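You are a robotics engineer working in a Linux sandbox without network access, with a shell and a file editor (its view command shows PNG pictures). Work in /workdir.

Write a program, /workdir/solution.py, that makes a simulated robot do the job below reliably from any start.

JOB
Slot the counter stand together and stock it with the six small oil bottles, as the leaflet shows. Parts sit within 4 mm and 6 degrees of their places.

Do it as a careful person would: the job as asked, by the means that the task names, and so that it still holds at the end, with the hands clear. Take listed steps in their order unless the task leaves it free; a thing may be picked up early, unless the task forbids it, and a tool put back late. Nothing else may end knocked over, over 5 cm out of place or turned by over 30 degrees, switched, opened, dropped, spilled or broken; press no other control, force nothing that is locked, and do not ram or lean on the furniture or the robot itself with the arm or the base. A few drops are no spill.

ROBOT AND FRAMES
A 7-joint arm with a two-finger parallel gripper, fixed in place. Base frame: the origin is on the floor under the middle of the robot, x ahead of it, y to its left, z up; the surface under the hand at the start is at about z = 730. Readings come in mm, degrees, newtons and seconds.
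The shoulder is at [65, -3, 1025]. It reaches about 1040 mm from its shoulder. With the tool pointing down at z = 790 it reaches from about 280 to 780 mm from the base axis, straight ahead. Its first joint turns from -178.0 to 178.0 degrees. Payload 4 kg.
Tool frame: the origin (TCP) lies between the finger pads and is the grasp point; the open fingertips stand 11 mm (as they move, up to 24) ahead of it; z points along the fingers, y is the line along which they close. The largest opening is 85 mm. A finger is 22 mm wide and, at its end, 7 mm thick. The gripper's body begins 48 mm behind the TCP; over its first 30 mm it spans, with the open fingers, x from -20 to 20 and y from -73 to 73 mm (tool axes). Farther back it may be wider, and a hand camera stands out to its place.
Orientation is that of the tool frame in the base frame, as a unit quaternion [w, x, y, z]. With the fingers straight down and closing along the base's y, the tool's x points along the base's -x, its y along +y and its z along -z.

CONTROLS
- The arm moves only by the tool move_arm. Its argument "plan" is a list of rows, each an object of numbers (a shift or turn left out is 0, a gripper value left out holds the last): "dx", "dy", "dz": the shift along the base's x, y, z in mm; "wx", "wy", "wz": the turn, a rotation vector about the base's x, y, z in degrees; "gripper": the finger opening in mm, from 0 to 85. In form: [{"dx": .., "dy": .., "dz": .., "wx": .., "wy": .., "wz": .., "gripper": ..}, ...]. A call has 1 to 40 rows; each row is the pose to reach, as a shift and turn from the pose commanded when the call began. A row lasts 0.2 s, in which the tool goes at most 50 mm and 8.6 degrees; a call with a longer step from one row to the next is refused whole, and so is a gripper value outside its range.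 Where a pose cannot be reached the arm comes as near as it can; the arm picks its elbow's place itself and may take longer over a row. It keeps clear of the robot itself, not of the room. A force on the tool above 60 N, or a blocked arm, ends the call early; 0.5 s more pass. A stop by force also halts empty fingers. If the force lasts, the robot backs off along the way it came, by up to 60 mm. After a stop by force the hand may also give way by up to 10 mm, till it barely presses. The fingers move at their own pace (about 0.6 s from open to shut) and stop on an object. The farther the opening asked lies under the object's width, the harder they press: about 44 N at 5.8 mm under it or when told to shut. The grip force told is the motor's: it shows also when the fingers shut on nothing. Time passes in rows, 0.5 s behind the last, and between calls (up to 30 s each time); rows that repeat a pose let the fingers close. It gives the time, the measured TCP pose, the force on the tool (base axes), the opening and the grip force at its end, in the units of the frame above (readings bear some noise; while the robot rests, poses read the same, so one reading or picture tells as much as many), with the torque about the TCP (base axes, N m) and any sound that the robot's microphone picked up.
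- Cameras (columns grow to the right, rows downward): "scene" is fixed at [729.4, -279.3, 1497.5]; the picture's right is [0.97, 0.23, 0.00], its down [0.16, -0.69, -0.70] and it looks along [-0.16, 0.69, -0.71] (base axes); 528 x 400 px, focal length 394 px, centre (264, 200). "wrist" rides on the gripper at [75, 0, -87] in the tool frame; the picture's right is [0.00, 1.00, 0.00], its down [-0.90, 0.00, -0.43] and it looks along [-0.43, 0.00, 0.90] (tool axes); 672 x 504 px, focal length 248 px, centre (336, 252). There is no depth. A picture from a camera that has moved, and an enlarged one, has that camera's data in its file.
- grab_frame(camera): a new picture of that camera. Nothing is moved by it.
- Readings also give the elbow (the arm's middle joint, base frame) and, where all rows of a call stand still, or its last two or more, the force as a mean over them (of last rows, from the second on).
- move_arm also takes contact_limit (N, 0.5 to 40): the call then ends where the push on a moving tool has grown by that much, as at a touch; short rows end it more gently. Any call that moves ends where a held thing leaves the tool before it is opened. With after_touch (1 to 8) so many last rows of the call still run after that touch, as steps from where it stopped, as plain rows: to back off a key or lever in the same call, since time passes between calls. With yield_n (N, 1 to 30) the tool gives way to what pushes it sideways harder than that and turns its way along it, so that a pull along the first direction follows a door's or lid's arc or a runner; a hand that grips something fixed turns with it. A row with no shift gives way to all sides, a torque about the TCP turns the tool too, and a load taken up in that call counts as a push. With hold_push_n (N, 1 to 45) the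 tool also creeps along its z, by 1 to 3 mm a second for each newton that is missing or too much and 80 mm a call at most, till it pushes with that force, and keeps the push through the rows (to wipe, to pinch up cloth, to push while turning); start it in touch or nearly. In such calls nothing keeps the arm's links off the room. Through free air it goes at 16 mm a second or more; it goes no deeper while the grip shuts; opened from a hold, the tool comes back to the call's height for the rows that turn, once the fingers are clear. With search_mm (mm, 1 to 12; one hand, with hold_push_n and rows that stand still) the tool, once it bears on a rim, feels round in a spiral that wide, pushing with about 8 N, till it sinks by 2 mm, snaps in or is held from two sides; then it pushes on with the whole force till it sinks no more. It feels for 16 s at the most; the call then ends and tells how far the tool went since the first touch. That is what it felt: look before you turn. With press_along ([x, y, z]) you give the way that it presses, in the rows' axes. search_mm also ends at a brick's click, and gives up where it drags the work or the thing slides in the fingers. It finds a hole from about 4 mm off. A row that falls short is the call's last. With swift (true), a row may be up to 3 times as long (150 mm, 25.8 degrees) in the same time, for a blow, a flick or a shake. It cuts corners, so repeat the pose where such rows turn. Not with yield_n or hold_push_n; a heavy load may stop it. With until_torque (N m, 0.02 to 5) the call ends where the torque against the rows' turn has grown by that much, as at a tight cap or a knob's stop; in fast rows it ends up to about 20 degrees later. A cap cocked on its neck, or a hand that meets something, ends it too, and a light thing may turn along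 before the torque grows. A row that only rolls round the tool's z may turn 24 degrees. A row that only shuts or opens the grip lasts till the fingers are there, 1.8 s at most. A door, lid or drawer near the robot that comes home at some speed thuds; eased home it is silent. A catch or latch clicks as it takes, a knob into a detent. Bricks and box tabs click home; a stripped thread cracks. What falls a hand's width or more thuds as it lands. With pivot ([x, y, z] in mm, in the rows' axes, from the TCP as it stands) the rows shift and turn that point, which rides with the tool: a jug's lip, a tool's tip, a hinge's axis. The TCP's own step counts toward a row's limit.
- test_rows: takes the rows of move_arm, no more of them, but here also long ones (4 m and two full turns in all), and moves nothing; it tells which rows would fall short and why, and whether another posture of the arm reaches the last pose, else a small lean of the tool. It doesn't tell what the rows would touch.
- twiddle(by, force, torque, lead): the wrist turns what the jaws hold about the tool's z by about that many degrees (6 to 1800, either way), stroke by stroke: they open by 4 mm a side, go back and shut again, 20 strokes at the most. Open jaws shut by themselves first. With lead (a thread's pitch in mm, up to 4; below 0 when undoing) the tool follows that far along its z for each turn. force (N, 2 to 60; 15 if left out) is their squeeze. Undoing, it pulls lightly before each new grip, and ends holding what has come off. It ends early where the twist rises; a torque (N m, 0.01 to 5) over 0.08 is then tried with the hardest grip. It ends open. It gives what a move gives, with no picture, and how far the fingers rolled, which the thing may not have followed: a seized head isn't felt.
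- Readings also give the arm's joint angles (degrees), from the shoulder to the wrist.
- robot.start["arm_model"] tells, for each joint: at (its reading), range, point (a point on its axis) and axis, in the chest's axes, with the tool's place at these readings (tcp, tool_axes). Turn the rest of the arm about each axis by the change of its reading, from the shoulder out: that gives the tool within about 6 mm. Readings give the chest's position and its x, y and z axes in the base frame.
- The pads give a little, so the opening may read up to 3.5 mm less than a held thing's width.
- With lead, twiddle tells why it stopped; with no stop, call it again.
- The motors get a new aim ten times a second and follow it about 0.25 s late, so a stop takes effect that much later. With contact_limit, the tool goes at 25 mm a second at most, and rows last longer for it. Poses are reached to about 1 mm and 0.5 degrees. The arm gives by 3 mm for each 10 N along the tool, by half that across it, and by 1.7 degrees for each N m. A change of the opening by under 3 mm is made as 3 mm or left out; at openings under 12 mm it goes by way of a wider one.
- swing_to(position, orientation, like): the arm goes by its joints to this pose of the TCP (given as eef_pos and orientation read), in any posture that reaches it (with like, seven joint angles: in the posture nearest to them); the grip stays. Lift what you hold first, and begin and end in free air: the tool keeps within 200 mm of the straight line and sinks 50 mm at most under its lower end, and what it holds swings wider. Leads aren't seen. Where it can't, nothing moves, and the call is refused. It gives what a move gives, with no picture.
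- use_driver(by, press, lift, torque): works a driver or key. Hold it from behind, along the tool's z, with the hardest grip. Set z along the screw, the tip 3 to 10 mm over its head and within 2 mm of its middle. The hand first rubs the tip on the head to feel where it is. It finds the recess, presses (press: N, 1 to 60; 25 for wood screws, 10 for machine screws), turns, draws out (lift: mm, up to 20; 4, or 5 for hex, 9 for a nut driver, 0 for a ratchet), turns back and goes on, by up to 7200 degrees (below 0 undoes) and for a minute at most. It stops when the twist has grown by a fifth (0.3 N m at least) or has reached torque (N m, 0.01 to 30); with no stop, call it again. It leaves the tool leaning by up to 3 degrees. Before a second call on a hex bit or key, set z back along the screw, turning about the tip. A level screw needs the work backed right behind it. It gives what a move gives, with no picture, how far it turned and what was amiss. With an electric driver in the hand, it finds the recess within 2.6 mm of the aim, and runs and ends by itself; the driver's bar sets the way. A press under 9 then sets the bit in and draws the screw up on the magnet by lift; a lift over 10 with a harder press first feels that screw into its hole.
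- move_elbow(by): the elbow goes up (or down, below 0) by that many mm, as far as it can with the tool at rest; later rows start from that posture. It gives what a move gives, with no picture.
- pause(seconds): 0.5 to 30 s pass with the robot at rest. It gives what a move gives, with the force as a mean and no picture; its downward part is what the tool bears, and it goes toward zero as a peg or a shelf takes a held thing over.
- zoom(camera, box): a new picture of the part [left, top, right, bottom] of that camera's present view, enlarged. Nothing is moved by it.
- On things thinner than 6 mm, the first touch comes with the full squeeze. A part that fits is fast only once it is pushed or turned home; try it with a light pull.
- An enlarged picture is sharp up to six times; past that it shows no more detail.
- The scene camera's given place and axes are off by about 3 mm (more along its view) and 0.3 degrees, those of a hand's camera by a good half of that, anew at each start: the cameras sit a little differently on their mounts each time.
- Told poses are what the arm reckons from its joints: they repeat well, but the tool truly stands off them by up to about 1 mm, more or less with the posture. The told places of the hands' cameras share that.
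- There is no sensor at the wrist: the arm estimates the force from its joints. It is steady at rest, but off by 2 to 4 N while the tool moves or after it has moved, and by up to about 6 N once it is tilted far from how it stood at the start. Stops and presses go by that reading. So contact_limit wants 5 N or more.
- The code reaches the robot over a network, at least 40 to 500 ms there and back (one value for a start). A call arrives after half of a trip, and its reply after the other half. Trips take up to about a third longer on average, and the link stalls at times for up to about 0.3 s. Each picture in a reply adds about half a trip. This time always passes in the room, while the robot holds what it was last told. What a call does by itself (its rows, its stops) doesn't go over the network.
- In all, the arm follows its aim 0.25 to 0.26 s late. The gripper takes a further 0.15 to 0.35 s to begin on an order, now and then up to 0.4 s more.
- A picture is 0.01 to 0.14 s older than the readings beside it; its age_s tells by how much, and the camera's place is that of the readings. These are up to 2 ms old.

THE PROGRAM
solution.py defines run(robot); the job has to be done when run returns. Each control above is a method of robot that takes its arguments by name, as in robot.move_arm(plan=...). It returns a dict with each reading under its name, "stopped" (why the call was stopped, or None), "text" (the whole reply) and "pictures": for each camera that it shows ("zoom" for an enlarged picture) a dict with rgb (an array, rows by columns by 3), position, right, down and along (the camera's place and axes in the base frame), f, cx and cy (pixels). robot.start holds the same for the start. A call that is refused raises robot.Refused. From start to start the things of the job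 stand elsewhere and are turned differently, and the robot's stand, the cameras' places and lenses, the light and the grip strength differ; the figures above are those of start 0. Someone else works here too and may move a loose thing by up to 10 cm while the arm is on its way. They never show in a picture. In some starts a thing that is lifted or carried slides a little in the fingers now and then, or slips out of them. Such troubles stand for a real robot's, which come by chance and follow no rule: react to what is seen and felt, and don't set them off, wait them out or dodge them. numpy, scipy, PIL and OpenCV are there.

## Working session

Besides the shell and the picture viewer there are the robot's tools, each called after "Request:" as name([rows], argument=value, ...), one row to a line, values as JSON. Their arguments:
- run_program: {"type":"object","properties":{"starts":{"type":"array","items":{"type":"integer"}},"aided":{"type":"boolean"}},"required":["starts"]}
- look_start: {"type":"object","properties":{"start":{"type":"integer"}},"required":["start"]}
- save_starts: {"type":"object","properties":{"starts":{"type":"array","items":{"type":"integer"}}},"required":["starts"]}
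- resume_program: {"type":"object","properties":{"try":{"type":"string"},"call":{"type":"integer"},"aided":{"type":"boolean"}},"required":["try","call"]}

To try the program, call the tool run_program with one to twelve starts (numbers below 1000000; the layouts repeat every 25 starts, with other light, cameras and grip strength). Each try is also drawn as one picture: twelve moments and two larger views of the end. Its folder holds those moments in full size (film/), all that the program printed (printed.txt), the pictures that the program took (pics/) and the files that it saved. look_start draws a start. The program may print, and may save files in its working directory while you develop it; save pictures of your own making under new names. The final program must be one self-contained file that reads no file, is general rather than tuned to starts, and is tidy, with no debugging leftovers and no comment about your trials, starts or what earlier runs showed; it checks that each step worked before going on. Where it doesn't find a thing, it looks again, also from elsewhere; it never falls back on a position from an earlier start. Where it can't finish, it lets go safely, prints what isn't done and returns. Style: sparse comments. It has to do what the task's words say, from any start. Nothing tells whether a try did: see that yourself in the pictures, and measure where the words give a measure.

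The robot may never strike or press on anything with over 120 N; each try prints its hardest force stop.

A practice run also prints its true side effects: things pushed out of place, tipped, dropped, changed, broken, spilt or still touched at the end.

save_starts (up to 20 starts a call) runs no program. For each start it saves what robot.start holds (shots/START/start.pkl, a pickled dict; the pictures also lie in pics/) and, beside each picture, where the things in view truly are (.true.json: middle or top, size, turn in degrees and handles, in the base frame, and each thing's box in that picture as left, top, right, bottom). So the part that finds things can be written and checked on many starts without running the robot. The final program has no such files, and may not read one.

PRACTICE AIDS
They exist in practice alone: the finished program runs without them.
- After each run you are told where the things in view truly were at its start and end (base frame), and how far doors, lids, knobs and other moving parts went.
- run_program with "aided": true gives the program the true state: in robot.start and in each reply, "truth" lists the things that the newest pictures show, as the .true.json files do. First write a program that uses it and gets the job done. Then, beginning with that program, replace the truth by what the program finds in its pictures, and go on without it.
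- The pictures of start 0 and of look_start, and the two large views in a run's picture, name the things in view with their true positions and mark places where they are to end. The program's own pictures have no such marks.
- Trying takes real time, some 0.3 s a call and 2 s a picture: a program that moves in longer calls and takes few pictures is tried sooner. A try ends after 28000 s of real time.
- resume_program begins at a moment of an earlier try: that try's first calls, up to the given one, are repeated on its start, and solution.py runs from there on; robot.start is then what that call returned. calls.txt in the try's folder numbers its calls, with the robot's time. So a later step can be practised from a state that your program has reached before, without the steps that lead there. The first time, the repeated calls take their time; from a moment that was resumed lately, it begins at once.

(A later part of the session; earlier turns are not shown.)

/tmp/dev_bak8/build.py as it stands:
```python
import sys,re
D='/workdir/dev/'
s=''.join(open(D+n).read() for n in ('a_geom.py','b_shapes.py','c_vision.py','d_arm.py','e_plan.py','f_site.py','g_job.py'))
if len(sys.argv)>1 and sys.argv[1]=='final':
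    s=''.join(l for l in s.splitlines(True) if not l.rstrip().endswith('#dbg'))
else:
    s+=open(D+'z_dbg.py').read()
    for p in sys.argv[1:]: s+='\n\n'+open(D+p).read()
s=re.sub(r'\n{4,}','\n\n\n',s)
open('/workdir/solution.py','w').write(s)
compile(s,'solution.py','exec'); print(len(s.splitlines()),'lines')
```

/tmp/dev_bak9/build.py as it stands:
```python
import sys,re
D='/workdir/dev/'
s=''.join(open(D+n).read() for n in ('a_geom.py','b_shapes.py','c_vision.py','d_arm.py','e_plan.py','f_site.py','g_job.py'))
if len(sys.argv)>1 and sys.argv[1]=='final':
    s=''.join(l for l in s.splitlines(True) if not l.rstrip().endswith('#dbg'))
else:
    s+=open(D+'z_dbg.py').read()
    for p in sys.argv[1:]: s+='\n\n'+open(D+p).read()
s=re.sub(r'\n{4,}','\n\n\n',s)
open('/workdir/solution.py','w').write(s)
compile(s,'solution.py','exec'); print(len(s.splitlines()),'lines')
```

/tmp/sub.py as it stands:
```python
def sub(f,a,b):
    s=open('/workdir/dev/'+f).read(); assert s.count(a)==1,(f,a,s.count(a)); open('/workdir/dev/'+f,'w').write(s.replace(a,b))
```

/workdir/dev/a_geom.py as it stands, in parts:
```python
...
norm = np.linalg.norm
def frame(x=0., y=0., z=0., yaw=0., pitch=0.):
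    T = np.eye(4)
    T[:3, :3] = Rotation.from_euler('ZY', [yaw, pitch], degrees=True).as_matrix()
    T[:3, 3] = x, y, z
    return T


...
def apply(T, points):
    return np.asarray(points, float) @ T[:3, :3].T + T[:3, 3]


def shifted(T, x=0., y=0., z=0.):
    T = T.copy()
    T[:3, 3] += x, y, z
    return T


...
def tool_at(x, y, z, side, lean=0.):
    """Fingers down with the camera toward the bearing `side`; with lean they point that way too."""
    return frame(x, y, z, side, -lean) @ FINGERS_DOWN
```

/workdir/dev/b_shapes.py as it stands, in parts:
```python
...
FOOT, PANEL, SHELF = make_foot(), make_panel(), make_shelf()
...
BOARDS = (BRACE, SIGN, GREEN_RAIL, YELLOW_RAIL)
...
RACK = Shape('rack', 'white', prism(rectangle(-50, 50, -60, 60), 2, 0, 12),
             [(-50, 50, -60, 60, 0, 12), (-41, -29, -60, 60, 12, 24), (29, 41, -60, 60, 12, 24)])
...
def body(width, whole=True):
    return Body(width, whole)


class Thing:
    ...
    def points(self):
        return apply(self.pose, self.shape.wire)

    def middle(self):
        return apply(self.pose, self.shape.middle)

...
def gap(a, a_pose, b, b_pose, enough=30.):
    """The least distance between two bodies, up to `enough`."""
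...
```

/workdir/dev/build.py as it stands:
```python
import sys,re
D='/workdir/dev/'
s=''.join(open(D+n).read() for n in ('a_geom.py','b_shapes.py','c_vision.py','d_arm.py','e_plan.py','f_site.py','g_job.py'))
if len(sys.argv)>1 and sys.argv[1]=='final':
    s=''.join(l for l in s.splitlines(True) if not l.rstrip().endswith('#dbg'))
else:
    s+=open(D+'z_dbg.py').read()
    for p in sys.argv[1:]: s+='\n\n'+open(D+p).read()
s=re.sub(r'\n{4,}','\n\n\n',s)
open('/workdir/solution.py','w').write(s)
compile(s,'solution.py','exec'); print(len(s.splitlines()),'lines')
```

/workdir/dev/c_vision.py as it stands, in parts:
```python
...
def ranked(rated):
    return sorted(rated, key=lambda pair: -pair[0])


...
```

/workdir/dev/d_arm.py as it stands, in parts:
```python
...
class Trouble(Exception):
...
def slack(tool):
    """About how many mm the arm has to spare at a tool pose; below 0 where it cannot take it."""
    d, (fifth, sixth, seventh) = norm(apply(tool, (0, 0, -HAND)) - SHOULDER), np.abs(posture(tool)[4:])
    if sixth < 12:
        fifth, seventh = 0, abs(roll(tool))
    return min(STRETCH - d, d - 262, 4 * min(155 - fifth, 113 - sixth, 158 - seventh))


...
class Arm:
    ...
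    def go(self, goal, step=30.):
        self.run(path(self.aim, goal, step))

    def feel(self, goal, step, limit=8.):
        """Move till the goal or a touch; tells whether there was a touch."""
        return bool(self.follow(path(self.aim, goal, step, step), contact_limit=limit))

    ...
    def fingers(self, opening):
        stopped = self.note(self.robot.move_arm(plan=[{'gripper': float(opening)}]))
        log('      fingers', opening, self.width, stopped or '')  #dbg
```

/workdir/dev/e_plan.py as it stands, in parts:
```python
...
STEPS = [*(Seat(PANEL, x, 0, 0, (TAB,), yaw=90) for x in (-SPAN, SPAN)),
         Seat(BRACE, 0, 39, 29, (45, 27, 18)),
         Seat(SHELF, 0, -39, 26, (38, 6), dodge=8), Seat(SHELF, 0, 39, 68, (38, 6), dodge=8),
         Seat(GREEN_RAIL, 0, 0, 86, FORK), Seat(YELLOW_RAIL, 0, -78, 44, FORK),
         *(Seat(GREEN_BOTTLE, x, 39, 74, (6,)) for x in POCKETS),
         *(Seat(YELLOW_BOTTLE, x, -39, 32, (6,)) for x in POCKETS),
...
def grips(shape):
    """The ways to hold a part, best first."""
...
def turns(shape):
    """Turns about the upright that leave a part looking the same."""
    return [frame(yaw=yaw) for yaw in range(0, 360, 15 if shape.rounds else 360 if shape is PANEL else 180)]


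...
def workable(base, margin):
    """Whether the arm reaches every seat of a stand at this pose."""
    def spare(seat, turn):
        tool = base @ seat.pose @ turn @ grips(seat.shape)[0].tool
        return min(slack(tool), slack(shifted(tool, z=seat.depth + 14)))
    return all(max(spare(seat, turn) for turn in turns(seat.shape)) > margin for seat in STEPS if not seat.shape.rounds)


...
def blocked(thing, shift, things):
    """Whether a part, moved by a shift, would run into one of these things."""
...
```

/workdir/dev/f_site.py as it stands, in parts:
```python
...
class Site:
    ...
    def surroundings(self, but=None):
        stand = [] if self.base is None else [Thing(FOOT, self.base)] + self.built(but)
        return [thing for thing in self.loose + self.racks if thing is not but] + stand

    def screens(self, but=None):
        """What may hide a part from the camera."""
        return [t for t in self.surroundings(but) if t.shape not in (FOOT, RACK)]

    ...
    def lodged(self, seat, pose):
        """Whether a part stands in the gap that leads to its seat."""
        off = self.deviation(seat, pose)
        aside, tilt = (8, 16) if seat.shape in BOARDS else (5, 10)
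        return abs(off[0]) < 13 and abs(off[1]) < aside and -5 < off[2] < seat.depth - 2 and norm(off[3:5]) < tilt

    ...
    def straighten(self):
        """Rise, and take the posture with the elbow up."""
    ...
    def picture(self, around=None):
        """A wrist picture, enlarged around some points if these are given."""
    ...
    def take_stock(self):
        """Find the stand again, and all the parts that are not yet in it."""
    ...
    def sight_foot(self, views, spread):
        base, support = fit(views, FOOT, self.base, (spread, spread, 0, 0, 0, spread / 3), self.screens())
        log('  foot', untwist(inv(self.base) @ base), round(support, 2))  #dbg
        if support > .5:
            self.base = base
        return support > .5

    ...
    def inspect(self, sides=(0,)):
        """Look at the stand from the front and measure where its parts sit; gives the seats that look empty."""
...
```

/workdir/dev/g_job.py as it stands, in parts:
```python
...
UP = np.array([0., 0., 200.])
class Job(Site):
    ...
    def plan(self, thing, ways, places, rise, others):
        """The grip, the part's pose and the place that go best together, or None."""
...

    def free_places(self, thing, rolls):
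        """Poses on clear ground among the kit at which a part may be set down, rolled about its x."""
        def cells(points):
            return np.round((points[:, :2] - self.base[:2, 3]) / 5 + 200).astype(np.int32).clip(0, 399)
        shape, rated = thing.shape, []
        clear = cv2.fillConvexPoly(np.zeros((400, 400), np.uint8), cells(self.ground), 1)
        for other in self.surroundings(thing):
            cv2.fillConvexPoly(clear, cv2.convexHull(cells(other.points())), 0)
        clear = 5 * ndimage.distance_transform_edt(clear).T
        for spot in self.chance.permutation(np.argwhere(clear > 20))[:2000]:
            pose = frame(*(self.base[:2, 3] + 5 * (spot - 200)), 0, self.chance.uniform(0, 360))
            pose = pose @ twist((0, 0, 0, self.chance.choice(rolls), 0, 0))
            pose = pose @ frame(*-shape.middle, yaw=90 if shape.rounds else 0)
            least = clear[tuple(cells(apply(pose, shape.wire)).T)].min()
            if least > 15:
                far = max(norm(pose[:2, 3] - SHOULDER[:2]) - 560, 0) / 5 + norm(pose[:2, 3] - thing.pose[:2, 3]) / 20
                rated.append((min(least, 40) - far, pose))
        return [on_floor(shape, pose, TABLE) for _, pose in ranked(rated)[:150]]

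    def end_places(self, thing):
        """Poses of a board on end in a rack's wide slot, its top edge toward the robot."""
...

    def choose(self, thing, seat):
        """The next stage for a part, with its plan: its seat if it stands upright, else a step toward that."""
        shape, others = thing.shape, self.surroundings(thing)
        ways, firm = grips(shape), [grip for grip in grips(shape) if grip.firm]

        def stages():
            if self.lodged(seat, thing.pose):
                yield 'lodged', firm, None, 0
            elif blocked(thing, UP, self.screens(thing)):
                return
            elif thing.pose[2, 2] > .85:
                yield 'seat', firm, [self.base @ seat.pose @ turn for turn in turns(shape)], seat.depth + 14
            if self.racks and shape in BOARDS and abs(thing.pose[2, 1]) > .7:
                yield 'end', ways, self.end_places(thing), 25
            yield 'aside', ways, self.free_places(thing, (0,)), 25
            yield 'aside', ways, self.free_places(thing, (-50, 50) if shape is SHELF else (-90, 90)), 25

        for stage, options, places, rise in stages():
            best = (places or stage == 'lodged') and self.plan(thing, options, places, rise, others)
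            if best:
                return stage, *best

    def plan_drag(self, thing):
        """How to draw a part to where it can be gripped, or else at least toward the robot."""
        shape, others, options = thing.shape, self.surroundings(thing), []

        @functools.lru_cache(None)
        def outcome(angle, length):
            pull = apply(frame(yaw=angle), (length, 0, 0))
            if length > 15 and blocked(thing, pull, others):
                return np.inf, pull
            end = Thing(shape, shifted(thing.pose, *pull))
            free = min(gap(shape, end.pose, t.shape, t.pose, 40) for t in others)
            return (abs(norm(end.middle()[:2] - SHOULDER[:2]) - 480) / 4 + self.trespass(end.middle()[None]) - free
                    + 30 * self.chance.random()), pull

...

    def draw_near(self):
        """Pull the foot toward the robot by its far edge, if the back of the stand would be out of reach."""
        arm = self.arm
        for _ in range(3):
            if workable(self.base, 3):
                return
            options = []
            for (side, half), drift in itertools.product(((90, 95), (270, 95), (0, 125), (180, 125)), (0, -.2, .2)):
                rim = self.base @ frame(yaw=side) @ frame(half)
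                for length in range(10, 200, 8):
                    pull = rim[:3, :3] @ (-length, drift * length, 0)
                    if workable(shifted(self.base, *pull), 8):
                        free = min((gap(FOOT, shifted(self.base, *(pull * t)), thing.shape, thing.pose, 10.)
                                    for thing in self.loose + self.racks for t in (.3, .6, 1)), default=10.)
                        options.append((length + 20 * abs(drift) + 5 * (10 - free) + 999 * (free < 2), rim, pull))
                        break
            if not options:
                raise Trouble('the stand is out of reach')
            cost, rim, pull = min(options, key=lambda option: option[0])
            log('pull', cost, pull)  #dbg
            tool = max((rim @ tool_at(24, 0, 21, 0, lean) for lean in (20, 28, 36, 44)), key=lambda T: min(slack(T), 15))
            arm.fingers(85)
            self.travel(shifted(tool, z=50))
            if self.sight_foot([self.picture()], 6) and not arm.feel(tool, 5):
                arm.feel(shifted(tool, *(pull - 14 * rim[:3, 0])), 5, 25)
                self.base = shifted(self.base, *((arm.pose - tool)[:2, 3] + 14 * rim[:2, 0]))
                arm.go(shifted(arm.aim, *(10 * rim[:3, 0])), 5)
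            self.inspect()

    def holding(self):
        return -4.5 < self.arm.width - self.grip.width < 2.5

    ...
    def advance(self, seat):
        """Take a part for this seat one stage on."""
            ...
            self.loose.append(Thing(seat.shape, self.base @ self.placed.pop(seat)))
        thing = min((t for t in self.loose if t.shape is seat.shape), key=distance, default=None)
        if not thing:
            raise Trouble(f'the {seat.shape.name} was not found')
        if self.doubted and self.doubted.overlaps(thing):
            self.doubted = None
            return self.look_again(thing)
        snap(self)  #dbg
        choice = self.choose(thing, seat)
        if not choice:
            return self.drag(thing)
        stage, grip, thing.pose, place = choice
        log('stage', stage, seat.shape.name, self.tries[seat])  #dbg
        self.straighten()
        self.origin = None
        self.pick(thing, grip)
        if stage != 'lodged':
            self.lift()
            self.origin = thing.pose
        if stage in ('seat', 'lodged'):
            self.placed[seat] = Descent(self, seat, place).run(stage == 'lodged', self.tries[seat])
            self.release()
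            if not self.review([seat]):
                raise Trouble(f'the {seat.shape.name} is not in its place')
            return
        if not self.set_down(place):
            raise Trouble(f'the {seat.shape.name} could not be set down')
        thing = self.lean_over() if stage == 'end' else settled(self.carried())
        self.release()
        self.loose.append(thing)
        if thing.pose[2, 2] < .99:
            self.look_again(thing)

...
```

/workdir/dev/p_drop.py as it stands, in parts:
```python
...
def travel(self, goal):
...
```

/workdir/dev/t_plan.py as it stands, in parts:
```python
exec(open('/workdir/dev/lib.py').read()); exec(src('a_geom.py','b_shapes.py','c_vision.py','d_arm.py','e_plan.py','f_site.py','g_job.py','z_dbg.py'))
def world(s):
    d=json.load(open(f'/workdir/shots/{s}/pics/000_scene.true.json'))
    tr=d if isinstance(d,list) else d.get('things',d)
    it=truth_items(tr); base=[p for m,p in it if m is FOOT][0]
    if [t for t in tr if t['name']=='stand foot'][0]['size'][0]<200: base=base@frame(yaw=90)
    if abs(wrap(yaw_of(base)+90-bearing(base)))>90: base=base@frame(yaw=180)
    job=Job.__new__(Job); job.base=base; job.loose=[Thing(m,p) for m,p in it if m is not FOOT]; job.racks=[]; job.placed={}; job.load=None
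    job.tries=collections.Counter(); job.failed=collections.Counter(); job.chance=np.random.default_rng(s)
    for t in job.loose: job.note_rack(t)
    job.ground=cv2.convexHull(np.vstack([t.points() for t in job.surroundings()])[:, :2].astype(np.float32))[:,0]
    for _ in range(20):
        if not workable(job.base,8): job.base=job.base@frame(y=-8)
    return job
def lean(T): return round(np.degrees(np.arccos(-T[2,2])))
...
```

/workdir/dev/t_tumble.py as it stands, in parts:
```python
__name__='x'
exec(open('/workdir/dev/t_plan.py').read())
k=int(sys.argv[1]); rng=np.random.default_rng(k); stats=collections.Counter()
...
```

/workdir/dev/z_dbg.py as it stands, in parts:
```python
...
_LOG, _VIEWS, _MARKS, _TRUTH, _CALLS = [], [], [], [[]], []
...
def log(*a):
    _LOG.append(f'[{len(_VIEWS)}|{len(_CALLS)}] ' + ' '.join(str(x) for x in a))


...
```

View /tmp/m.png

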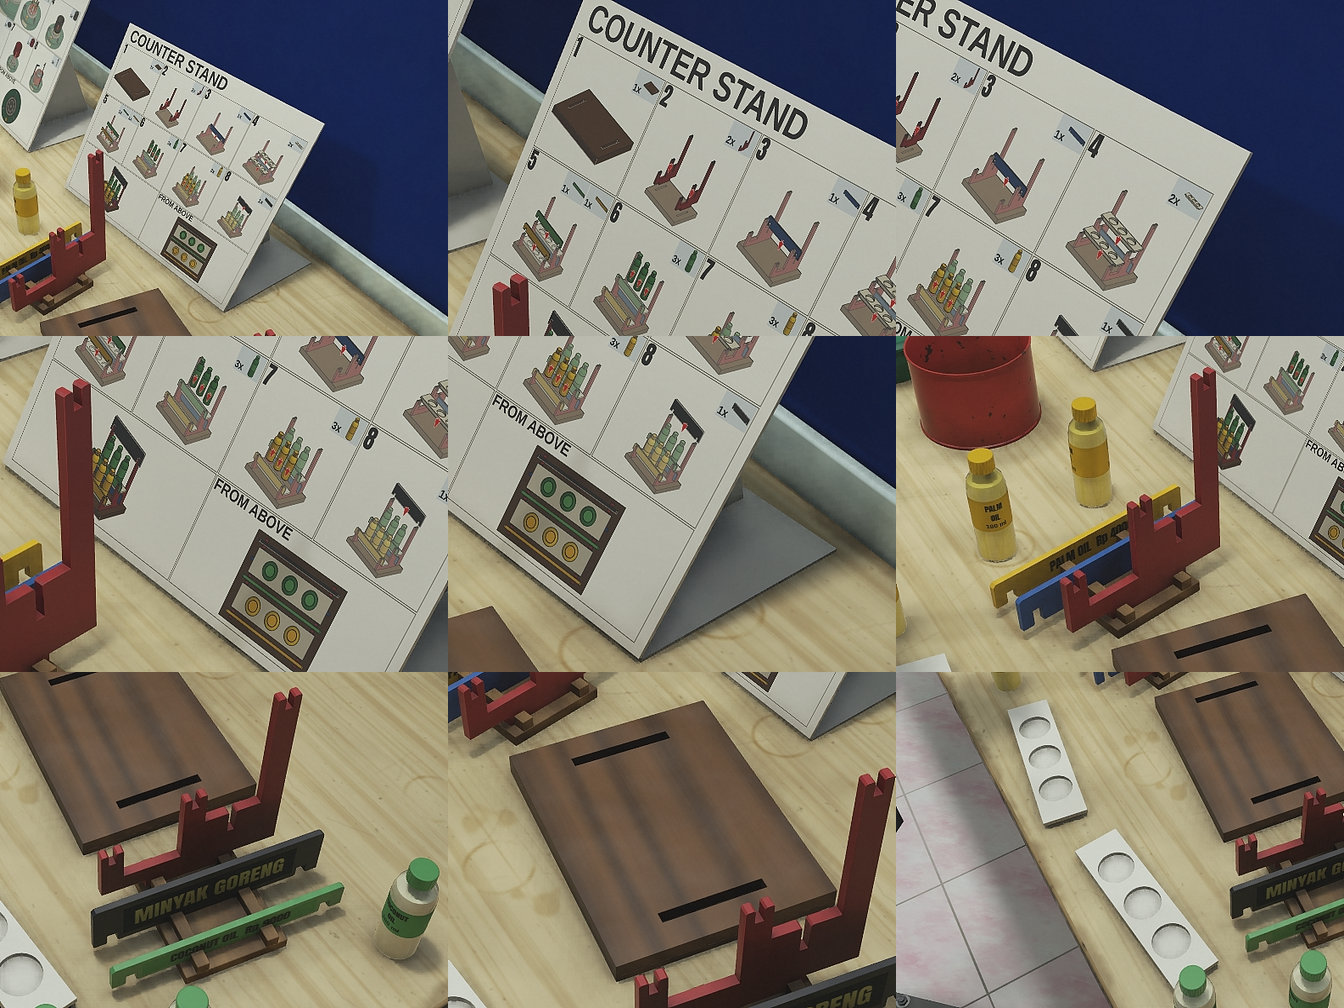

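View /workdir/runs/039_start14/film.png

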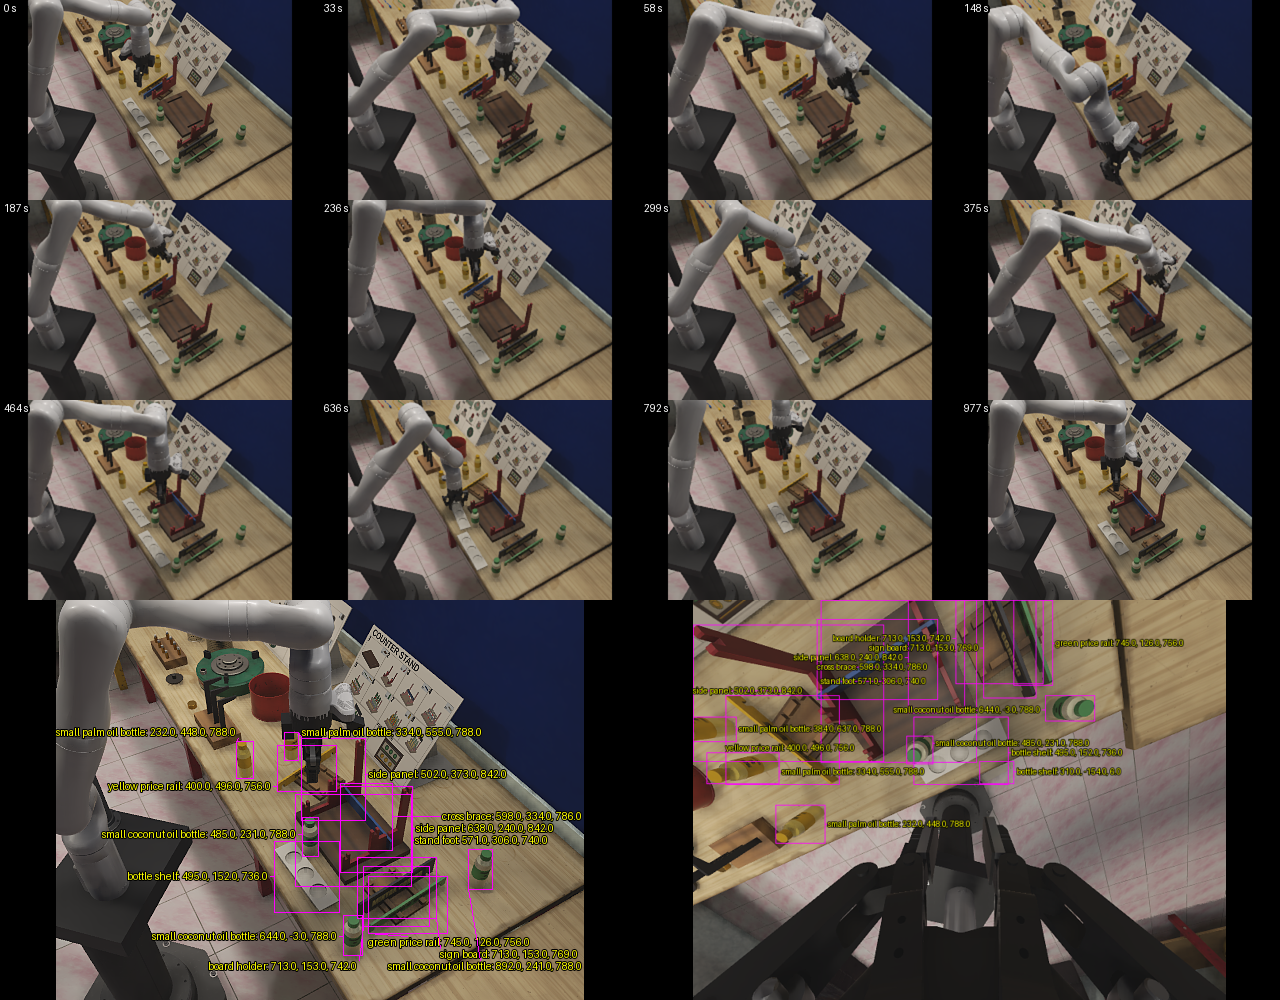

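```bash
cd /workdir; cat > /tmp/e4.py <<'EOF'
exec(open('/tmp/sub.py').read())
sub('g_job.py','''    def free_places(self, thing, rolls):
        """Poses on clear ground among the kit at which a part may be set down, rolled about its x."""
''','''    def free_places(self, thing, rolls, keep):
        """Poses, rolled about its x, at which a part may be set down among the kit, off the things to keep free."""
''')
sub('g_job.py','''        for other in self.surroundings(thing):
            cv2.fillConvexPoly(clear''','''        for other in self.surroundings(thing) + keep:
            cv2.fillConvexPoly(clear''')
sub('g_job.py','rated.append((min(least, 40) - far, pose))','rated.append((min(least, 70 if shape.rounds else 40) - far, pose))')
s=open('/workdir/dev/g_job.py').read()
a=s.index('    def choose(self'); b=s.index('    def plan_drag(self')
s=s[:a]+'''    def to_seat(self, thing, seat, others):
        """The stage and plan that bring a part straight into its seat, or None."""
        shape, firm = thing.shape, [grip for grip in grips(thing.shape) if grip.firm]
        best = self.lodged(seat, thing.pose) and self.plan(thing, firm, None, 0, others)
        if best:
            return 'lodged', *best
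        if thing.pose[2, 2] > .85 and not blocked(thing, UP, [t for t in others if t.shape not in (FOOT, RACK)]):
            best = self.plan(thing, firm, [self.base @ seat.pose @ turn for turn in turns(shape)], seat.depth + 14, others)
            return best and ('seat', *best)

    def to_table(self, thing, keep=()):
        """The stage and plan that set a part down elsewhere, upright or a step nearer to that; or None."""
        def stages():
            if self.racks and shape in BOARDS and abs(thing.pose[2, 1]) > .7:
                yield 'end', self.end_places(thing)
            for rolls in ((0,), (-50, 50) if shape is SHELF else (-90, 90)):
                yield 'aside', self.free_places(thing, rolls, list(keep))

        shape = thing.shape
        for stage, places in () if blocked(thing, UP, self.screens(thing)) else stages():
            best = places and self.plan(thing, grips(shape), places, 25, self.surroundings(thing))
            if best:
                return stage, *best

    def obstacle(self, thing, seat):
        """A loose part that keeps another from going to its seat, if there is one."""
        spots, others = [thing.middle(), (self.base @ seat.pose)[:3, 3]], self.surroundings(thing)
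        near = sorted((t for t in self.loose if t is not thing and t.shape is not PANEL),
                      key=lambda t: min(norm(t.points() - spot, axis=1).min() for spot in spots))[:4]
        for gone in itertools.chain(*(itertools.combinations(near, n) for n in (1, 2))):
            if self.to_seat(thing, seat, [t for t in others if t not in gone]):
                return gone[0]

'''+s[b:]
a=s.index('    def draw_near(self'); b=s.index('    def holding(self')
s=s[:a]+'''    def plan_pull(self):
        """How to draw the foot within reach: the edge to take, the tool's pose, the shift and what is in the way."""
        options = []
        for (side, half), drift in itertools.product(((90, 95), (270, 95), (0, 125), (180, 125)), (0, -.2, .2)):
            rim = self.base @ frame(yaw=side) @ frame(half)
            tool = max((rim @ tool_at(24, 0, 21, 0, lean) for lean in (20, 28, 36, 44)), key=lambda T: min(slack(T), 15))
            pulls = (rim[:3, :3] @ (-length, drift * length, 0) for length in range(10, 200, 8))
            pull = next((pull for pull in pulls if workable(shifted(self.base, *pull), 8)), None)
            if pull is None:
                continue
            swept = ([(FOOT, shifted(self.base, *(pull * t))) for t in (.3, .6, 1)]
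                     + [(body(85), shifted(tool, *(pull * t))) for t in (0, .5, 1)])
            gaps = {t: min(gap(*moved, t.shape, t.pose, 10.) for moved in swept) for t in self.loose + self.racks}
            hit = [t for t in gaps if gaps[t] < 2]
            light = [t for t in hit if t.shape is SHELF or t.shape.rounds]
            cost = norm(pull) + 20 * abs(drift) - 5 * min(gaps.values(), default=10) + 999 * len(hit) - 900 * len(light)
            options.append((-cost, (rim, tool, pull, light)))
        if not options:
            raise Trouble('the stand is out of reach')
        log('pull', *ranked(options)[0][1][2:], ranked(options)[0][0])  #dbg
        return ranked(options)[0][1]

    def draw_near(self):
        """Pull the foot toward the robot by its far edge, if the back of the stand would be out of reach."""
        arm = self.arm
        for _ in range(5):
            if workable(self.base, 3):
                return
            rim, tool, pull, in_the_way = self.plan_pull()
            choice = in_the_way and self.to_table(in_the_way[0], [Thing(FOOT, shifted(self.base, *pull))])
            if choice:
                self.handle(in_the_way[0], None, *choice)
                continue
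            self.straighten()
            arm.fingers(85)
            self.travel(shifted(tool, z=50))
            if self.sight_foot([self.picture()], 6) and not arm.feel(tool, 5):
                arm.feel(shifted(tool, *(pull - 14 * rim[:3, 0])), 5, 25)
                self.base = shifted(self.base, *((arm.pose - tool)[:2, 3] + 14 * rim[:2, 0]))
                arm.go(shifted(arm.aim, *(10 * rim[:3, 0])), 5)
            self.inspect()

'''+s[b:]
open('/workdir/dev/g_job.py','w').write(s)
sub('g_job.py','''        choice = self.choose(thing, seat)
        if not choice:
            return self.drag(thing)
        stage, grip, thing.pose, place = choice
        log('stage', stage, seat.shape.name, self.tries[seat])  #dbg
        self.straighten()
        self.origin = None
''','''        choice = self.to_seat(thing, seat, self.surroundings(thing))
        if not choice:
            thing = self.obstacle(thing, seat) or thing
            choice = self.to_table(thing)
        if choice:
            self.handle(thing, seat, *choice)
        else:
            self.drag(thing)

    def handle(self, thing, seat, stage, grip, pose, place):
        """Pick a part up and take it to its seat, or to a place on the way there."""
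        log('stage', stage, thing.shape.name, self.tries[seat])  #dbg
        thing.pose, self.origin = pose, None
        self.straighten()
''')
sub('g_job.py',"raise Trouble(f'the {seat.shape.name} could not be set down')","raise Trouble(f'the {thing.shape.name} could not be set down')")
sub('g_job.py','''            if length > 15 and blocked(thing, pull, others):
                return np.inf, pull
            end = Thing(shape, shifted(thing.pose, *pull))
''','''            end = Thing(shape, shifted(thing.pose, *pull))
            if inland(end) < min(inland(thing), 20) or length > 15 and blocked(thing, pull, others):
                return np.inf, pull
''')
sub('g_job.py','''        @functools.lru_cache(None)
        def outcome(''','''        def inland(part):
            return cv2.pointPolygonTest(self.ground, tuple(map(float, part.middle()[:2])), True)

        @functools.lru_cache(None)
        def outcome(''')
sub('g_job.py','''        """How to draw a part to where it can be gripped, or else at least toward the robot."""''','''        """How to draw a part to where it can be gripped, or else at least nearer; never off the known ground."""''')
EOF
python /tmp/e4.py; cat > dev/t_flow.py <<'EOF'
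# dry run of the whole plan; python t_flow.py FIRST LAST [N moved variants]
import sys
_a=sys.argv[1:]; __name__='x'
exec(open('/workdir/dev/t_plan.py').read().replace("    for _ in range(20):\n        if not workable(job.base,8): job.base=job.base@frame(y=-8)\n",""))
def flow(job):
    out=[]
    def handle(thing,seat,stage,grip,pose,place):
        out.append(f"{stage[0]}{lean(grip.tool)}" if stage=='seat' else f"[{stage} {thing.shape.name} {thing.middle()[:2].round()}>{apply(place,thing.shape.middle)[:2].round()}]")
        job.loose.remove(thing)
        if stage=='seat': job.placed[seat]=seat.pose
        else: job.loose.append(Thing(thing.shape,place))
    def drag(thing):
        g,pull,_=job.plan_drag(thing); out.append(f"[DRAG {thing.shape.name} {pull.round()}]"); thing.pose=shifted(thing.pose,*pull)
    job.handle,job.drag,job.doubted=handle,drag,None
    for _ in range(5):
        if workable(job.base,3): break
        rim,tool,pull,way=job.plan_pull(); cost=_LOG[-1].split()[-1]
        c=way and job.to_table(way[0],[Thing(FOOT,shifted(job.base,*pull))])
        if c: handle(way[0],None,*c); continue
        out.append(f"pull{norm(pull):.0f}({float(cost):.0f}){'HIT' if way else ''}"); job.base=shifted(job.base,*pull)
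    for seat in STEPS:
        if not any(t.shape is seat.shape for t in job.loose): job.placed[seat]=seat.pose; out.append('-'); continue
        for k in range(5):
            try: job.advance(seat)
            except Trouble as e: out.append(f'FAIL {e}'); break
            if seat in job.placed: break
        if seat not in job.placed:
            out.append('FAIL '+seat.shape.name); job.loose.remove(next(t for t in job.loose if t.shape is seat.shape)); job.placed[seat]=seat.pose
    return ' '.join(out)
n=int(_a[2]) if len(_a)>2 else 0
for s in range(int(_a[0]),int(_a[1])+1):
    if not n:
        t0=time.time(); print(s,flow(world(s)),round(time.time()-t0),flush=True)
    for v in range(n):
        job=world(s); rng=np.random.default_rng(1000*s+v)
        for _ in range(200):
            t=rng.choice([t for t in job.loose if t.shape is SHELF or t.shape.rounds]); a=rng.uniform(0,6.3); d=rng.uniform(50,100)
            P=shifted(t.pose,d*np.cos(a),d*np.sin(a))@frame(yaw=rng.uniform(-20,20))
            if min(gap(t.shape,P,o.shape,o.pose) for o in job.surroundings(t))>8 and cv2.pointPolygonTest(job.ground,tuple(map(float,P[:2,3])),True)>-20: break
        t.pose=P; r=flow(job)
        if '[' in r or 'FAIL' in r or 'HIT' in r: print(s,v,t.shape.name,P[:2,3].round(),r,flush=True)
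EOF
(python dev/t_flow.py 0 8 > /tmp/f1.txt 2>&1 &) ; python dev/t_flow.py 9 17 > /tmp/f2.txt 2>&1; sleep 3; cat /tmp/f1.txt /tmp/f2.txt
```

```text
0 pull92(-46) s26 s26 s16 s6 s6 s16 s16 s15 s15 s33 s15 s15 s15 s16 1
1 s26 s26 s16 s6 s6 s16 s16 s25 s15 s15 s15 s25 s15 s16 1
2 s26 s26 s16 s6 s6 s16 s16 s25 s15 s15 s15 s15 s15 s16 1
3 s26 s26 s16 s6 s6 s16 s16 s15 s25 s15 s15 s15 s15 s16 1
4 s26 s26 s16 s6 s6 s16 s16 s46 s15 s33 s15 s15 s15 s16 1
5 pull82(-32) s26 s26 s16 s6 s6 s16 s16 s15 s40 s15 s15 s15 s15 s16 1
6 s26 s26 s16 s6 s6 s16 s16 s15 s25 s15 s15 s15 s15 s16 1
7 s26 s26 s16 s6 s6 s16 s16 s15 s15 s15 s15 s15 s15 s16 1
8 s26 s26 s16 s6 s6 s16 s16 s25 s25 s15 s15 s15 s15 s16 1
9 s26 s26 s16 s6 s6 s16 s16 s15 s15 s15 s15 s15 s15 s16 1
10 s26 s26 s16 s6 s6 s16 s16 s15 s15 s15 s15 s15 s15 s16 1
11 pull26(24) s26 s26 s16 s6 s6 s16 s16 s15 s15 s15 s15 s15 s15 s16 1
12 pull51(-5) s26 s26 s16 s6 s6 s16 s16 s25 s33 s15 s15 s15 s15 s24 1
13 pull18(32) s26 s26 s16 s6 s6 s16 s16 s15 s15 s15 s15 s15 s15 s16 1
14 [aside green bottle [506. 251.]>[300. 461.]] pull66(-16) s26 s26 s16 s6 s6 s16 s16 s15 s33 s15 s15 s15 s15 s16 2
15 s26 s26 s16 s6 s6 s16 s16 s15 s15 s15 s15 s15 s15 s16 1
16 s26 s26 s16 s6 s6 s16 s16 s15 s15 s15 s15 s15 s15 s16 1
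17 s26 s26 s16 s6 s6 s16 s16 s15 s15 s15 s15 s15 s15 s16 1
```

```bash
cd /workdir; (timeout 560 python dev/t_flow.py 0 8 16 > /tmp/f1.txt 2>&1 &) ; timeout 560 python dev/t_flow.py 9 17 16 > /tmp/f2.txt 2>&1; sleep 3; cat /tmp/f1.txt /tmp/f2.txt | sed -E 's/( s[0-9]+)+/ ./g' | grep -vE '^14 [0-9]+ [a-z ]+\[[^]]*\] \[aside green bottle \[506. 251.\]>[^]]*\]\] pull[0-9]+\([-0-9]+\) \.$' | cut -c1-230
```

```text
5 0 shelf [434. 302.] pull82(-221)HIT . FAIL there is no way to hold the shelf FAIL shelf .
5 7 shelf [572. 127.] pull82(-215)HIT .
5 11 shelf [577. 126.] pull82(-221)HIT . [DRAG shelf [-43. -13.   0.]] .
11 8 shelf [543. 121.] pull26(-141)HIT . [DRAG shelf [ -5. -75.   0.]] .
14 1 green bottle [533. 183.] [aside green bottle [533. 183.]>[300. 461.]] pull66(-16) .
14 14 green bottle [529. 197.] [aside green bottle [529. 197.]>[300. 461.]] pull66(-16) .
```

```bash
cd /workdir; python - <<'EOF'
exec(open('/tmp/sub.py').read())
sub('g_job.py','''                arm.go(shifted(arm.aim, *(10 * rim[:3, 0])), 5)
            self.inspect()
''','''                arm.go(shifted(arm.aim, *(10 * rim[:3, 0])), 5)
            if in_the_way:
                self.take_stock()
            self.inspect()
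''')
EOF
python dev/build.py; awk -F'[][|]' '$3>=310 && $3<=345' runs/039_start16/log.txt | grep -vE 'fingers|swing|found|sits |foot| miss ' | sed 's/  */ /g' | cut -c1-150
```

```text
2085 lines
[71|310] eased 1.4 [ 0.84 -0.27 1.68] lag 1.7 [-2.2 -2.5 3.4] False
[71|311] pushed [ 0.47 -0.03 1.68 -0.2 -0.23 -0.04] [-0.6 -1.8 1.8] [0.13, -0.19, -0.01]
[72|316] lean [1.0, 0.5] 
[72|316] plan 0.2
[72|316] stage seat green bottle 1
[72|319] pick green bottle [ -4.14 0. 125.94] lean 15 firm [-7. 45. 0. 78. -2. 42. 8.]
[73|324] sight [-0.49 0.1 0. 0. 0. 0. ] 0.83 
[74|328] sight [-0.29 -0.09 0. 0. 0. 0. ] 0.9 
[74|329] width 23.6 [ 0.6 -2.6 1.5] 34.8
[75|334] in hand [-0.03 -0.35 -0.08 0.07 0.13 -0. ] 0.94 
[76|335] stand [-0.21 -0.16 0. 0. 0. -0.08] 0.87
[76|337] eased 1.4 [-0.83 0.6 3.51] lag 0.1 [ 0. -1.9 1.3] False
[76|338] eased 1.4 [ 0.98 -0.04 2.72] lag 2.7 [-1.6 -2.1 5.9] False
[76|339] pushed [ 1.03 0.29 2.71 -0. -0.21 0.1 ] [-1.2 -2. 3.7] [0.2, -0.04, 0.0]
[76|339] TROUBLE the green bottle does not go in ('green bottle', array([556.71, 294.75, 872.46]))
[77|344] in hand [ 0.07 0.27 -0.02 -0.15 0.41 0. ] 0.85 
```

Request:
run_program(starts=[18,19,20,21,22,39])

```text
start 18: the program ran to its end; ended at 1872 s after 776 calls; force stops 0; side effects: none; picture: runs/042_start18/film.png
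truly, at the start (base frame, mm): stand foot middle [624.0, 443.0, 740.0], turned -52.0 degrees; side panel middle [465.0, 540.0, 845.0], turned -41.0 degrees; side panel middle [682.0, 246.0, 845.0], turned -45.0 degrees; cross brace middle [434.0, 568.0, 760.0], turned 49.0 degrees; yellow price rail middle [402.0, 595.0, 756.0], turned 49.0 degrees; green price rail middle [741.0, 187.0, 756.0], turned 45.0 degrees; sign board middle [711.0, 216.0, 769.0], turned 45.0 degrees; bottle shelf middle [358.0, 361.0, 736.0], turned -36.0 degrees; small palm oil bottle middle [459.0, 390.0, 788.0], turned 159.0 degrees; small palm oil bottle middle [303.0, 628.0, 788.0], turned 81.0 degrees; small palm oil bottle middle [196.0, 602.0, 788.0], turned -70.0 degrees; bottle shelf middle [544.0, 156.0, 736.0], turned -44.0 degrees; small coconut oil bottle middle [689.0, 27.0, 788.0], turned -36.0 degrees; small coconut oil bottle middle [755.0, 108.0, 788.0], turned 47.0 degrees; small coconut oil bottle middle [854.0, 200.0, 788.0], turned -123.0 degrees; board holder middle [711.0, 216.0, 742.0], turned -45.0 degrees
truly, at the end (base frame, mm): stand foot middle [516.0, 352.0, 740.0], turned -52.0 degrees; side panel middle [457.0, 426.0, 841.0], turned -52.0 degrees; side panel middle [575.0, 277.0, 841.0], turned -52.0 degrees; cross brace middle [547.0, 376.0, 786.0], turned -52.0 degrees; yellow price rail middle [455.0, 304.0, 796.0], turned -52.0 degrees; green price rail middle [516.0, 352.0, 838.0], turned -52.0 degrees; sign board middle [578.0, 400.0, 947.0], turned -52.0 degrees; bottle shelf middle [485.0, 328.0, 770.0], turned -52.0 degrees; small palm oil bottle middle [450.0, 372.0, 828.0], turned 155.0 degrees; small palm oil bottle middle [484.0,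 328.0, 828.0], turned 45.0 degrees; small palm oil bottle middle [521.0, 284.0, 828.0], turned -136.0 degrees; bottle shelf middle [547.0, 376.0, 812.0], turned -52.0 degrees; small coconut oil bottle middle [582.0, 331.0, 870.0], turned 17.0 degrees; small coconut oil bottle middle [512.0, 421.0, 870.0], turned 70.0 degrees; small coconut oil bottle middle [546.0, 375.0, 870.0], turned -103.0 degrees; board holder middle [711.0, 216.0, 742.0], turned -45.0 degrees
['[124|615] TROUBLE the green bottle is not where it was None'] 14 done
views 162 time 1871.0 cpu 193 MB 403
Not done: 1 x side panel not in place

start 19: the program ran to its end; ended at 1424 s after 630 calls; force stops 0; side effects: none; picture: runs/042_start19/film.png
truly, at the start (base frame, mm): stand foot middle [492.0, 322.0, 740.0], turned -35.0 degrees; side panel middle [337.0, 433.0, 845.0], turned -53.0 degrees; side panel middle [578.0, 145.0, 845.0], turned -51.0 degrees; cross brace middle [312.0, 467.0, 760.0], turned 37.0 degrees; yellow price rail middle [287.0, 500.0, 756.0], turned 37.0 degrees; green price rail middle [631.0, 79.0, 756.0], turned 39.0 degrees; sign board middle [604.0, 112.0, 769.0], turned 39.0 degrees; bottle shelf middle [244.0, 294.0, 736.0], turned -50.0 degrees; small palm oil bottle middle [98.0, 363.0, 788.0], turned 42.0 degrees; small palm oil bottle middle [126.0, 456.0, 788.0], turned 29.0 degrees; small palm oil bottle middle [313.0, 656.0, 788.0], turned 93.0 degrees; bottle shelf middle [399.0, 86.0, 736.0], turned -40.0 degrees; small coconut oil bottle middle [558.0, -67.0, 788.0], turned 177.0 degrees; small coconut oil bottle middle [754.0, 115.0, 788.0], turned 80.0 degrees; small coconut oil bottle middle [701.0, 7.0, 788.0],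 turned 177.0 degrees; board holder middle [312.0, 467.0, 742.0], turned -53.0 degrees
truly, at the end (base frame, mm): stand foot middle [490.0, 322.0, 740.0], turned -35.0 degrees; side panel middle [413.0, 377.0, 841.0], turned -35.0 degrees; side panel middle [568.0, 267.0, 841.0], turned -35.0 degrees; cross brace middle [513.0, 354.0, 787.0], turned -35.0 degrees; yellow price rail middle [445.0, 258.0, 797.0], turned -35.0 degrees; green price rail middle [490.0, 322.0, 839.0], turned -35.0 degrees; sign board middle [535.0, 386.0, 947.0], turned -35.0 degrees; bottle shelf middle [513.0, 354.0, 812.0], turned 144.0 degrees; small palm oil bottle middle [469.0, 290.0, 828.0], turned -53.0 degrees; small palm oil bottle middle [422.0, 322.0, 828.0], turned -21.0 degrees; small palm oil bottle middle [515.0, 258.0, 828.0], turned 28.0 degrees; bottle shelf middle [468.0, 290.0, 770.0], turned -35.0 degrees; small coconut oil bottle middle [558.0, 320.0, 870.0], turned -147.0 degrees; small coconut oil bottle middle [467.0, 386.0, 870.0], turned 119.0 degrees; small coconut oil bottle middle [514.0, 353.0, 870.0], turned -173.0 degrees; board holder middle [604.0, 112.0, 742.0], turned -51.0 degrees
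['[95|465] TROUBLE the green bottle is not where it was None'] 14 done
views 133 time 1423.2 cpu 96 MB 398

start 20: the program ran to its end; ended at 1095 s after 569 calls; force stops 0; side effects: none; picture: runs/042_start20/film.png
truly, at the start (base frame, mm): stand foot middle [549.0, 295.0, 740.0], turned -34.0 degrees; side panel middle [352.0, 363.0, 845.0], turned -45.0 degrees; side panel middle [634.0, 115.0, 845.0], turned -52.0 degrees; cross brace middle [322.0, 393.0, 760.0], turned 45.0 degrees; yellow price rail middle [293.0, 423.0, 756.0], turned 45.0 degrees; green price rail middle [686.0, 49.0, 756.0], turned 38.0 degrees; sign board middle [660.0, 82.0, 769.0], turned 38.0 degrees; bottle shelf middle [278.0, 210.0, 736.0], turned -40.0 degrees; small palm oil bottle middle [160.0, 436.0, 788.0], turned -36.0 degrees; small palm oil bottle middle [450.0, 516.0, 788.0], turned 21.0 degrees; small palm oil bottle middle [370.0, 235.0, 788.0], turned 87.0 degrees; bottle shelf middle [467.0, 20.0, 736.0], turned -44.0 degrees; small coconut oil bottle middle [786.0, 172.0, 788.0], turned -153.0 degrees; small coconut oil bottle middle [619.0, -122.0, 788.0], turned 59.0 degrees; small coconut oil bottle middle [678.0, -47.0, 788.0], turned 59.0 degrees; board holder middle [660.0, 82.0, 742.0], turned -52.0 degrees
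truly, at the end (base frame, mm): stand foot middle [547.0, 296.0, 740.0], turned -34.0 degrees; side panel middle [468.0, 349.0, 841.0], turned -34.0 degrees; side panel middle [626.0, 243.0, 841.0], turned -34.0 degrees; cross brace middle [569.0, 329.0, 786.0], turned -34.0 degrees; yellow price rail middle [503.0, 232.0, 796.0], turned -34.0 degrees; green price rail middle [547.0, 297.0, 838.0], turned -34.0 degrees; sign board middle [590.0, 361.0, 946.0], turned -34.0 degrees; bottle shelf middle [568.0, 329.0, 812.0], turned -34.0 degrees; small palm oil bottle middle [572.0, 233.0, 828.0], turned -130.0 degrees; small palm oil bottle middle [525.0, 265.0, 828.0], turned -13.0 degrees; small palm oil bottle middle [477.0, 296.0, 828.0], turned 98.0 degrees; bottle shelf middle [525.0, 264.0, 770.0], turned -34.0 degrees; small coconut oil bottle middle [521.0, 361.0, 870.0], turned -112.0 degrees; small coconut oil bottle middle [616.0, 297.0, 870.0], turned 100.0 degrees; small coconut oil bottle middle [568.0, 328.0, 870.0], turned 70.0 degrees; board holder middle [660.0, 82.0, 742.0], turned -52.0 degrees
[] 14 done
views 113 time 1094.5 cpu 89 MB 293

start 21: the program ran to its end; ended at 1255 s after 519 calls; force stops 0; side effects: none; picture: runs/042_start21/film.png
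truly, at the start (base frame, mm): stand foot middle [613.0, 317.0, 740.0], turned 49.0 degrees; side panel middle [415.0, 454.0, 845.0], turned -28.0 degrees; side panel middle [696.0, 183.0, 845.0], turned -47.0 degrees; cross brace middle [378.0, 474.0, 760.0], turned 62.0 degrees; yellow price rail middle [341.0, 494.0, 756.0], turned 62.0 degrees; green price rail middle [753.0, 122.0, 756.0], turned 43.0 degrees; sign board middle [725.0, 153.0, 769.0], turned 43.0 degrees; bottle shelf middle [358.0, 287.0, 736.0], turned -45.0 degrees; small palm oil bottle middle [183.0, 482.0, 788.0], turned -127.0 degrees; small palm oil bottle middle [497.0, 434.0, 788.0], turned -123.0 degrees; small palm oil bottle middle [504.0, 561.0, 788.0], turned -39.0 degrees; bottle shelf middle [525.0, 107.0, 736.0], turned 143.0 degrees; small coconut oil bottle middle [886.0, 272.0, 788.0], turned 114.0 degrees; small coconut oil bottle middle [886.0, 141.0, 788.0], turned -62.0 degrees; small coconut oil bottle middle [686.0, -15.0, 788.0], turned 115.0 degrees; board holder middle [378.0, 474.0, 742.0], turned -28.0 degrees
truly, at the end (base frame, mm): stand foot middle [613.0, 317.0, 740.0], turned 49.0 degrees; side panel middle [675.0, 389.0, 841.0], turned -130.0 degrees; side panel middle [552.0, 245.0, 841.0], turned -131.0 degrees; cross brace middle [643.0, 292.0, 786.0], turned 49.0 degrees; yellow price rail middle [554.0, 368.0, 796.0], turned 50.0 degrees; green price rail middle [614.0, 318.0, 838.0], turned 49.0 degrees; sign board middle [673.0, 267.0, 946.0], turned 50.0 degrees; bottle shelf middle [584.0, 342.0, 770.0], turned 49.0 degrees; small palm oil bottle middle [546.0, 300.0, 828.0], turned 178.0 degrees; small palm oil bottle middle [621.0, 386.0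, 828.0], turned -133.0 degrees; small palm oil bottle middle [583.0, 343.0, 828.0], turned -49.0 degrees; bottle shelf middle [643.0, 292.0, 812.0], turned -130.0 degrees; small coconut oil bottle middle [681.0, 336.0, 870.0], turned 134.0 degrees; small coconut oil bottle middle [644.0, 292.0, 870.0], turned -58.0 degrees; small coconut oil bottle middle [606.0, 249.0, 870.0], turned -151.0 degrees; board holder middle [378.0, 474.0, 742.0], turned -28.0 degrees
[] 14 done
views 108 time 1253.9 cpu 82 MB 291

start 22: the program ran to its end; ended at 1243 s after 613 calls; force stops 0; side effects: none; picture: runs/042_start22/film.png
truly, at the start (base frame, mm): stand foot middle [648.0, 302.0, 740.0], turned -46.0 degrees; side panel middle [473.0, 391.0, 845.0], turned -53.0 degrees; side panel middle [724.0, 140.0, 845.0], turned -35.0 degrees; cross brace middle [448.0, 425.0, 760.0], turned 37.0 degrees; yellow price rail middle [422.0, 458.0, 756.0], turned 37.0 degrees; green price rail middle [793.0, 92.0, 756.0], turned 55.0 degrees; sign board middle [758.0, 116.0, 769.0], turned 55.0 degrees; bottle shelf middle [394.0, 228.0, 736.0], turned -41.0 degrees; small palm oil bottle middle [369.0, 614.0, 788.0], turned -107.0 degrees; small palm oil bottle middle [297.0, 442.0, 788.0], turned -86.0 degrees; small palm oil bottle middle [262.0, 577.0, 788.0], turned 92.0 degrees; bottle shelf middle [560.0, 58.0, 736.0], turned -56.0 degrees; small coconut oil bottle middle [849.0, 43.0, 788.0], turned -97.0 degrees; small coconut oil bottle middle [683.0, -60.0, 788.0], turned 145.0 degrees; small coconut oil bottle middle [778.0, -19.0, 788.0], turned 136.0 degrees; board holder middle [448.0, 425.0, 742.0], turned -53.0 degrees
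truly, at the end (base frame, mm): stand foot middle [598.0, 260.0, 740.0], turned -45.0 degrees; side panel middle [531.0, 327.0, 841.0], turned -45.0 degrees; side panel middle [665.0, 192.0, 841.0], turned -45.0 degrees; cross brace middle [626.0, 287.0, 787.0], turned -45.0 degrees; yellow price rail middle [542.0, 205.0, 797.0], turned -45.0 degrees; green price rail middle [598.0, 260.0, 839.0], turned -45.0 degrees; sign board middle [654.0, 314.0, 947.0], turned -45.0 degrees; bottle shelf middle [626.0, 287.0, 812.0], turned -45.0 degrees; small palm oil bottle middle [570.0, 233.0, 828.0], turned -167.0 degrees; small palm oil bottle middle [530.0, 273.0, 828.0], turned -116.0 degrees; small palm oil bottle middle [611.0, 192.0, 828.0], turned 2.0 degrees; bottle shelf middle [570.0, 232.0, 770.0], turned -45.0 degrees; small coconut oil bottle middle [585.0, 328.0, 870.0], turned -52.0 degrees; small coconut oil bottle middle [666.0, 247.0, 870.0], turned 175.0 degrees; small coconut oil bottle middle [626.0, 287.0, 870.0], turned 136.0 degrees; board holder middle [758.0, 116.0, 742.0], turned -35.0 degrees
[] 14 done
views 121 time 1242.4 cpu 85 MB 331

start 39: the program ran to its end; ended at 1395 s after 715 calls; force stops 0; side effects: none; picture: runs/042_start39/film.png
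truly, at the start (base frame, mm): stand foot middle [610.0, 346.0, 740.0], turned -45.0 degrees; side panel middle [473.0, 454.0, 845.0], turned -30.0 degrees; side panel middle [681.0, 179.0, 845.0], turned -40.0 degrees; cross brace middle [437.0, 475.0, 760.0], turned 60.0 degrees; yellow price rail middle [400.0, 496.0, 756.0], turned 60.0 degrees; green price rail middle [746.0, 126.0, 756.0], turned 50.0 degrees; sign board middle [713.0, 153.0, 769.0], turned 50.0 degrees; bottle shelf middle [364.0, 284.0, 736.0], turned -43.0 degrees; small palm oil bottle middle [334.0, 555.0, 788.0], turned 56.0 degrees; small palm oil bottle middle [232.0, 448.0, 788.0], turned -61.0 degrees; small palm oil bottle middle [384.0, 637.0, 788.0], turned -94.0 degrees; bottle shelf middle [509.0, 107.0, 736.0], turned -43.0 degrees; small coconut oil bottle middle [506.0, 251.0, 788.0], turned 27.0 degrees; small coconut oil bottle middle [644.0, -3.0, 788.0], turned 32.0 degrees; small coconut oil bottle middle [892.0, 241.0, 788.0], turned -144.0 degrees
truly, at the end (base frame, mm): stand foot middle [564.0, 308.0, 740.0], turned -44.0 degrees; side panel middle [496.0, 374.0, 841.0], turned -44.0 degrees; side panel middle [632.0, 242.0, 841.0], turned -44.0 degrees; cross brace middle [591.0, 336.0, 786.0], turned -44.0 degrees; yellow price rail middle [510.0, 252.0, 796.0], turned -44.0 degrees; green price rail middle [564.0, 308.0, 838.0], turned -44.0 degrees; sign board middle [619.0, 364.0, 947.0], turned -44.0 degrees; bottle shelf middle [591.0, 336.0, 812.0], turned -44.0 degrees; small palm oil bottle middle [496.0, 321.0, 828.0], turned 27.0 degrees; small palm oil bottle middle [537.0, 280.0, 828.0], turned -105.0 degrees; small palm oil bottle middle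 [577.0, 240.0, 828.0], turned -168.0 degrees; bottle shelf middle [537.0, 280.0, 770.0], turned -44.0 degrees; small coconut oil bottle middle [550.0, 375.0, 870.0], turned 42.0 degrees; small coconut oil bottle middle [632.0, 297.0, 870.0], turned 62.0 degrees; small coconut oil bottle middle [591.0, 335.0, 870.0], turned -159.0 degrees; board holder middle [713.0, 153.0, 742.0], turned -40.0 degrees
['[112|584] TROUBLE the green bottle is not where it was None'] 14 done
views 145 time 1394.4 cpu 108 MB 397
Not done: 1 x cross brace not in place
```

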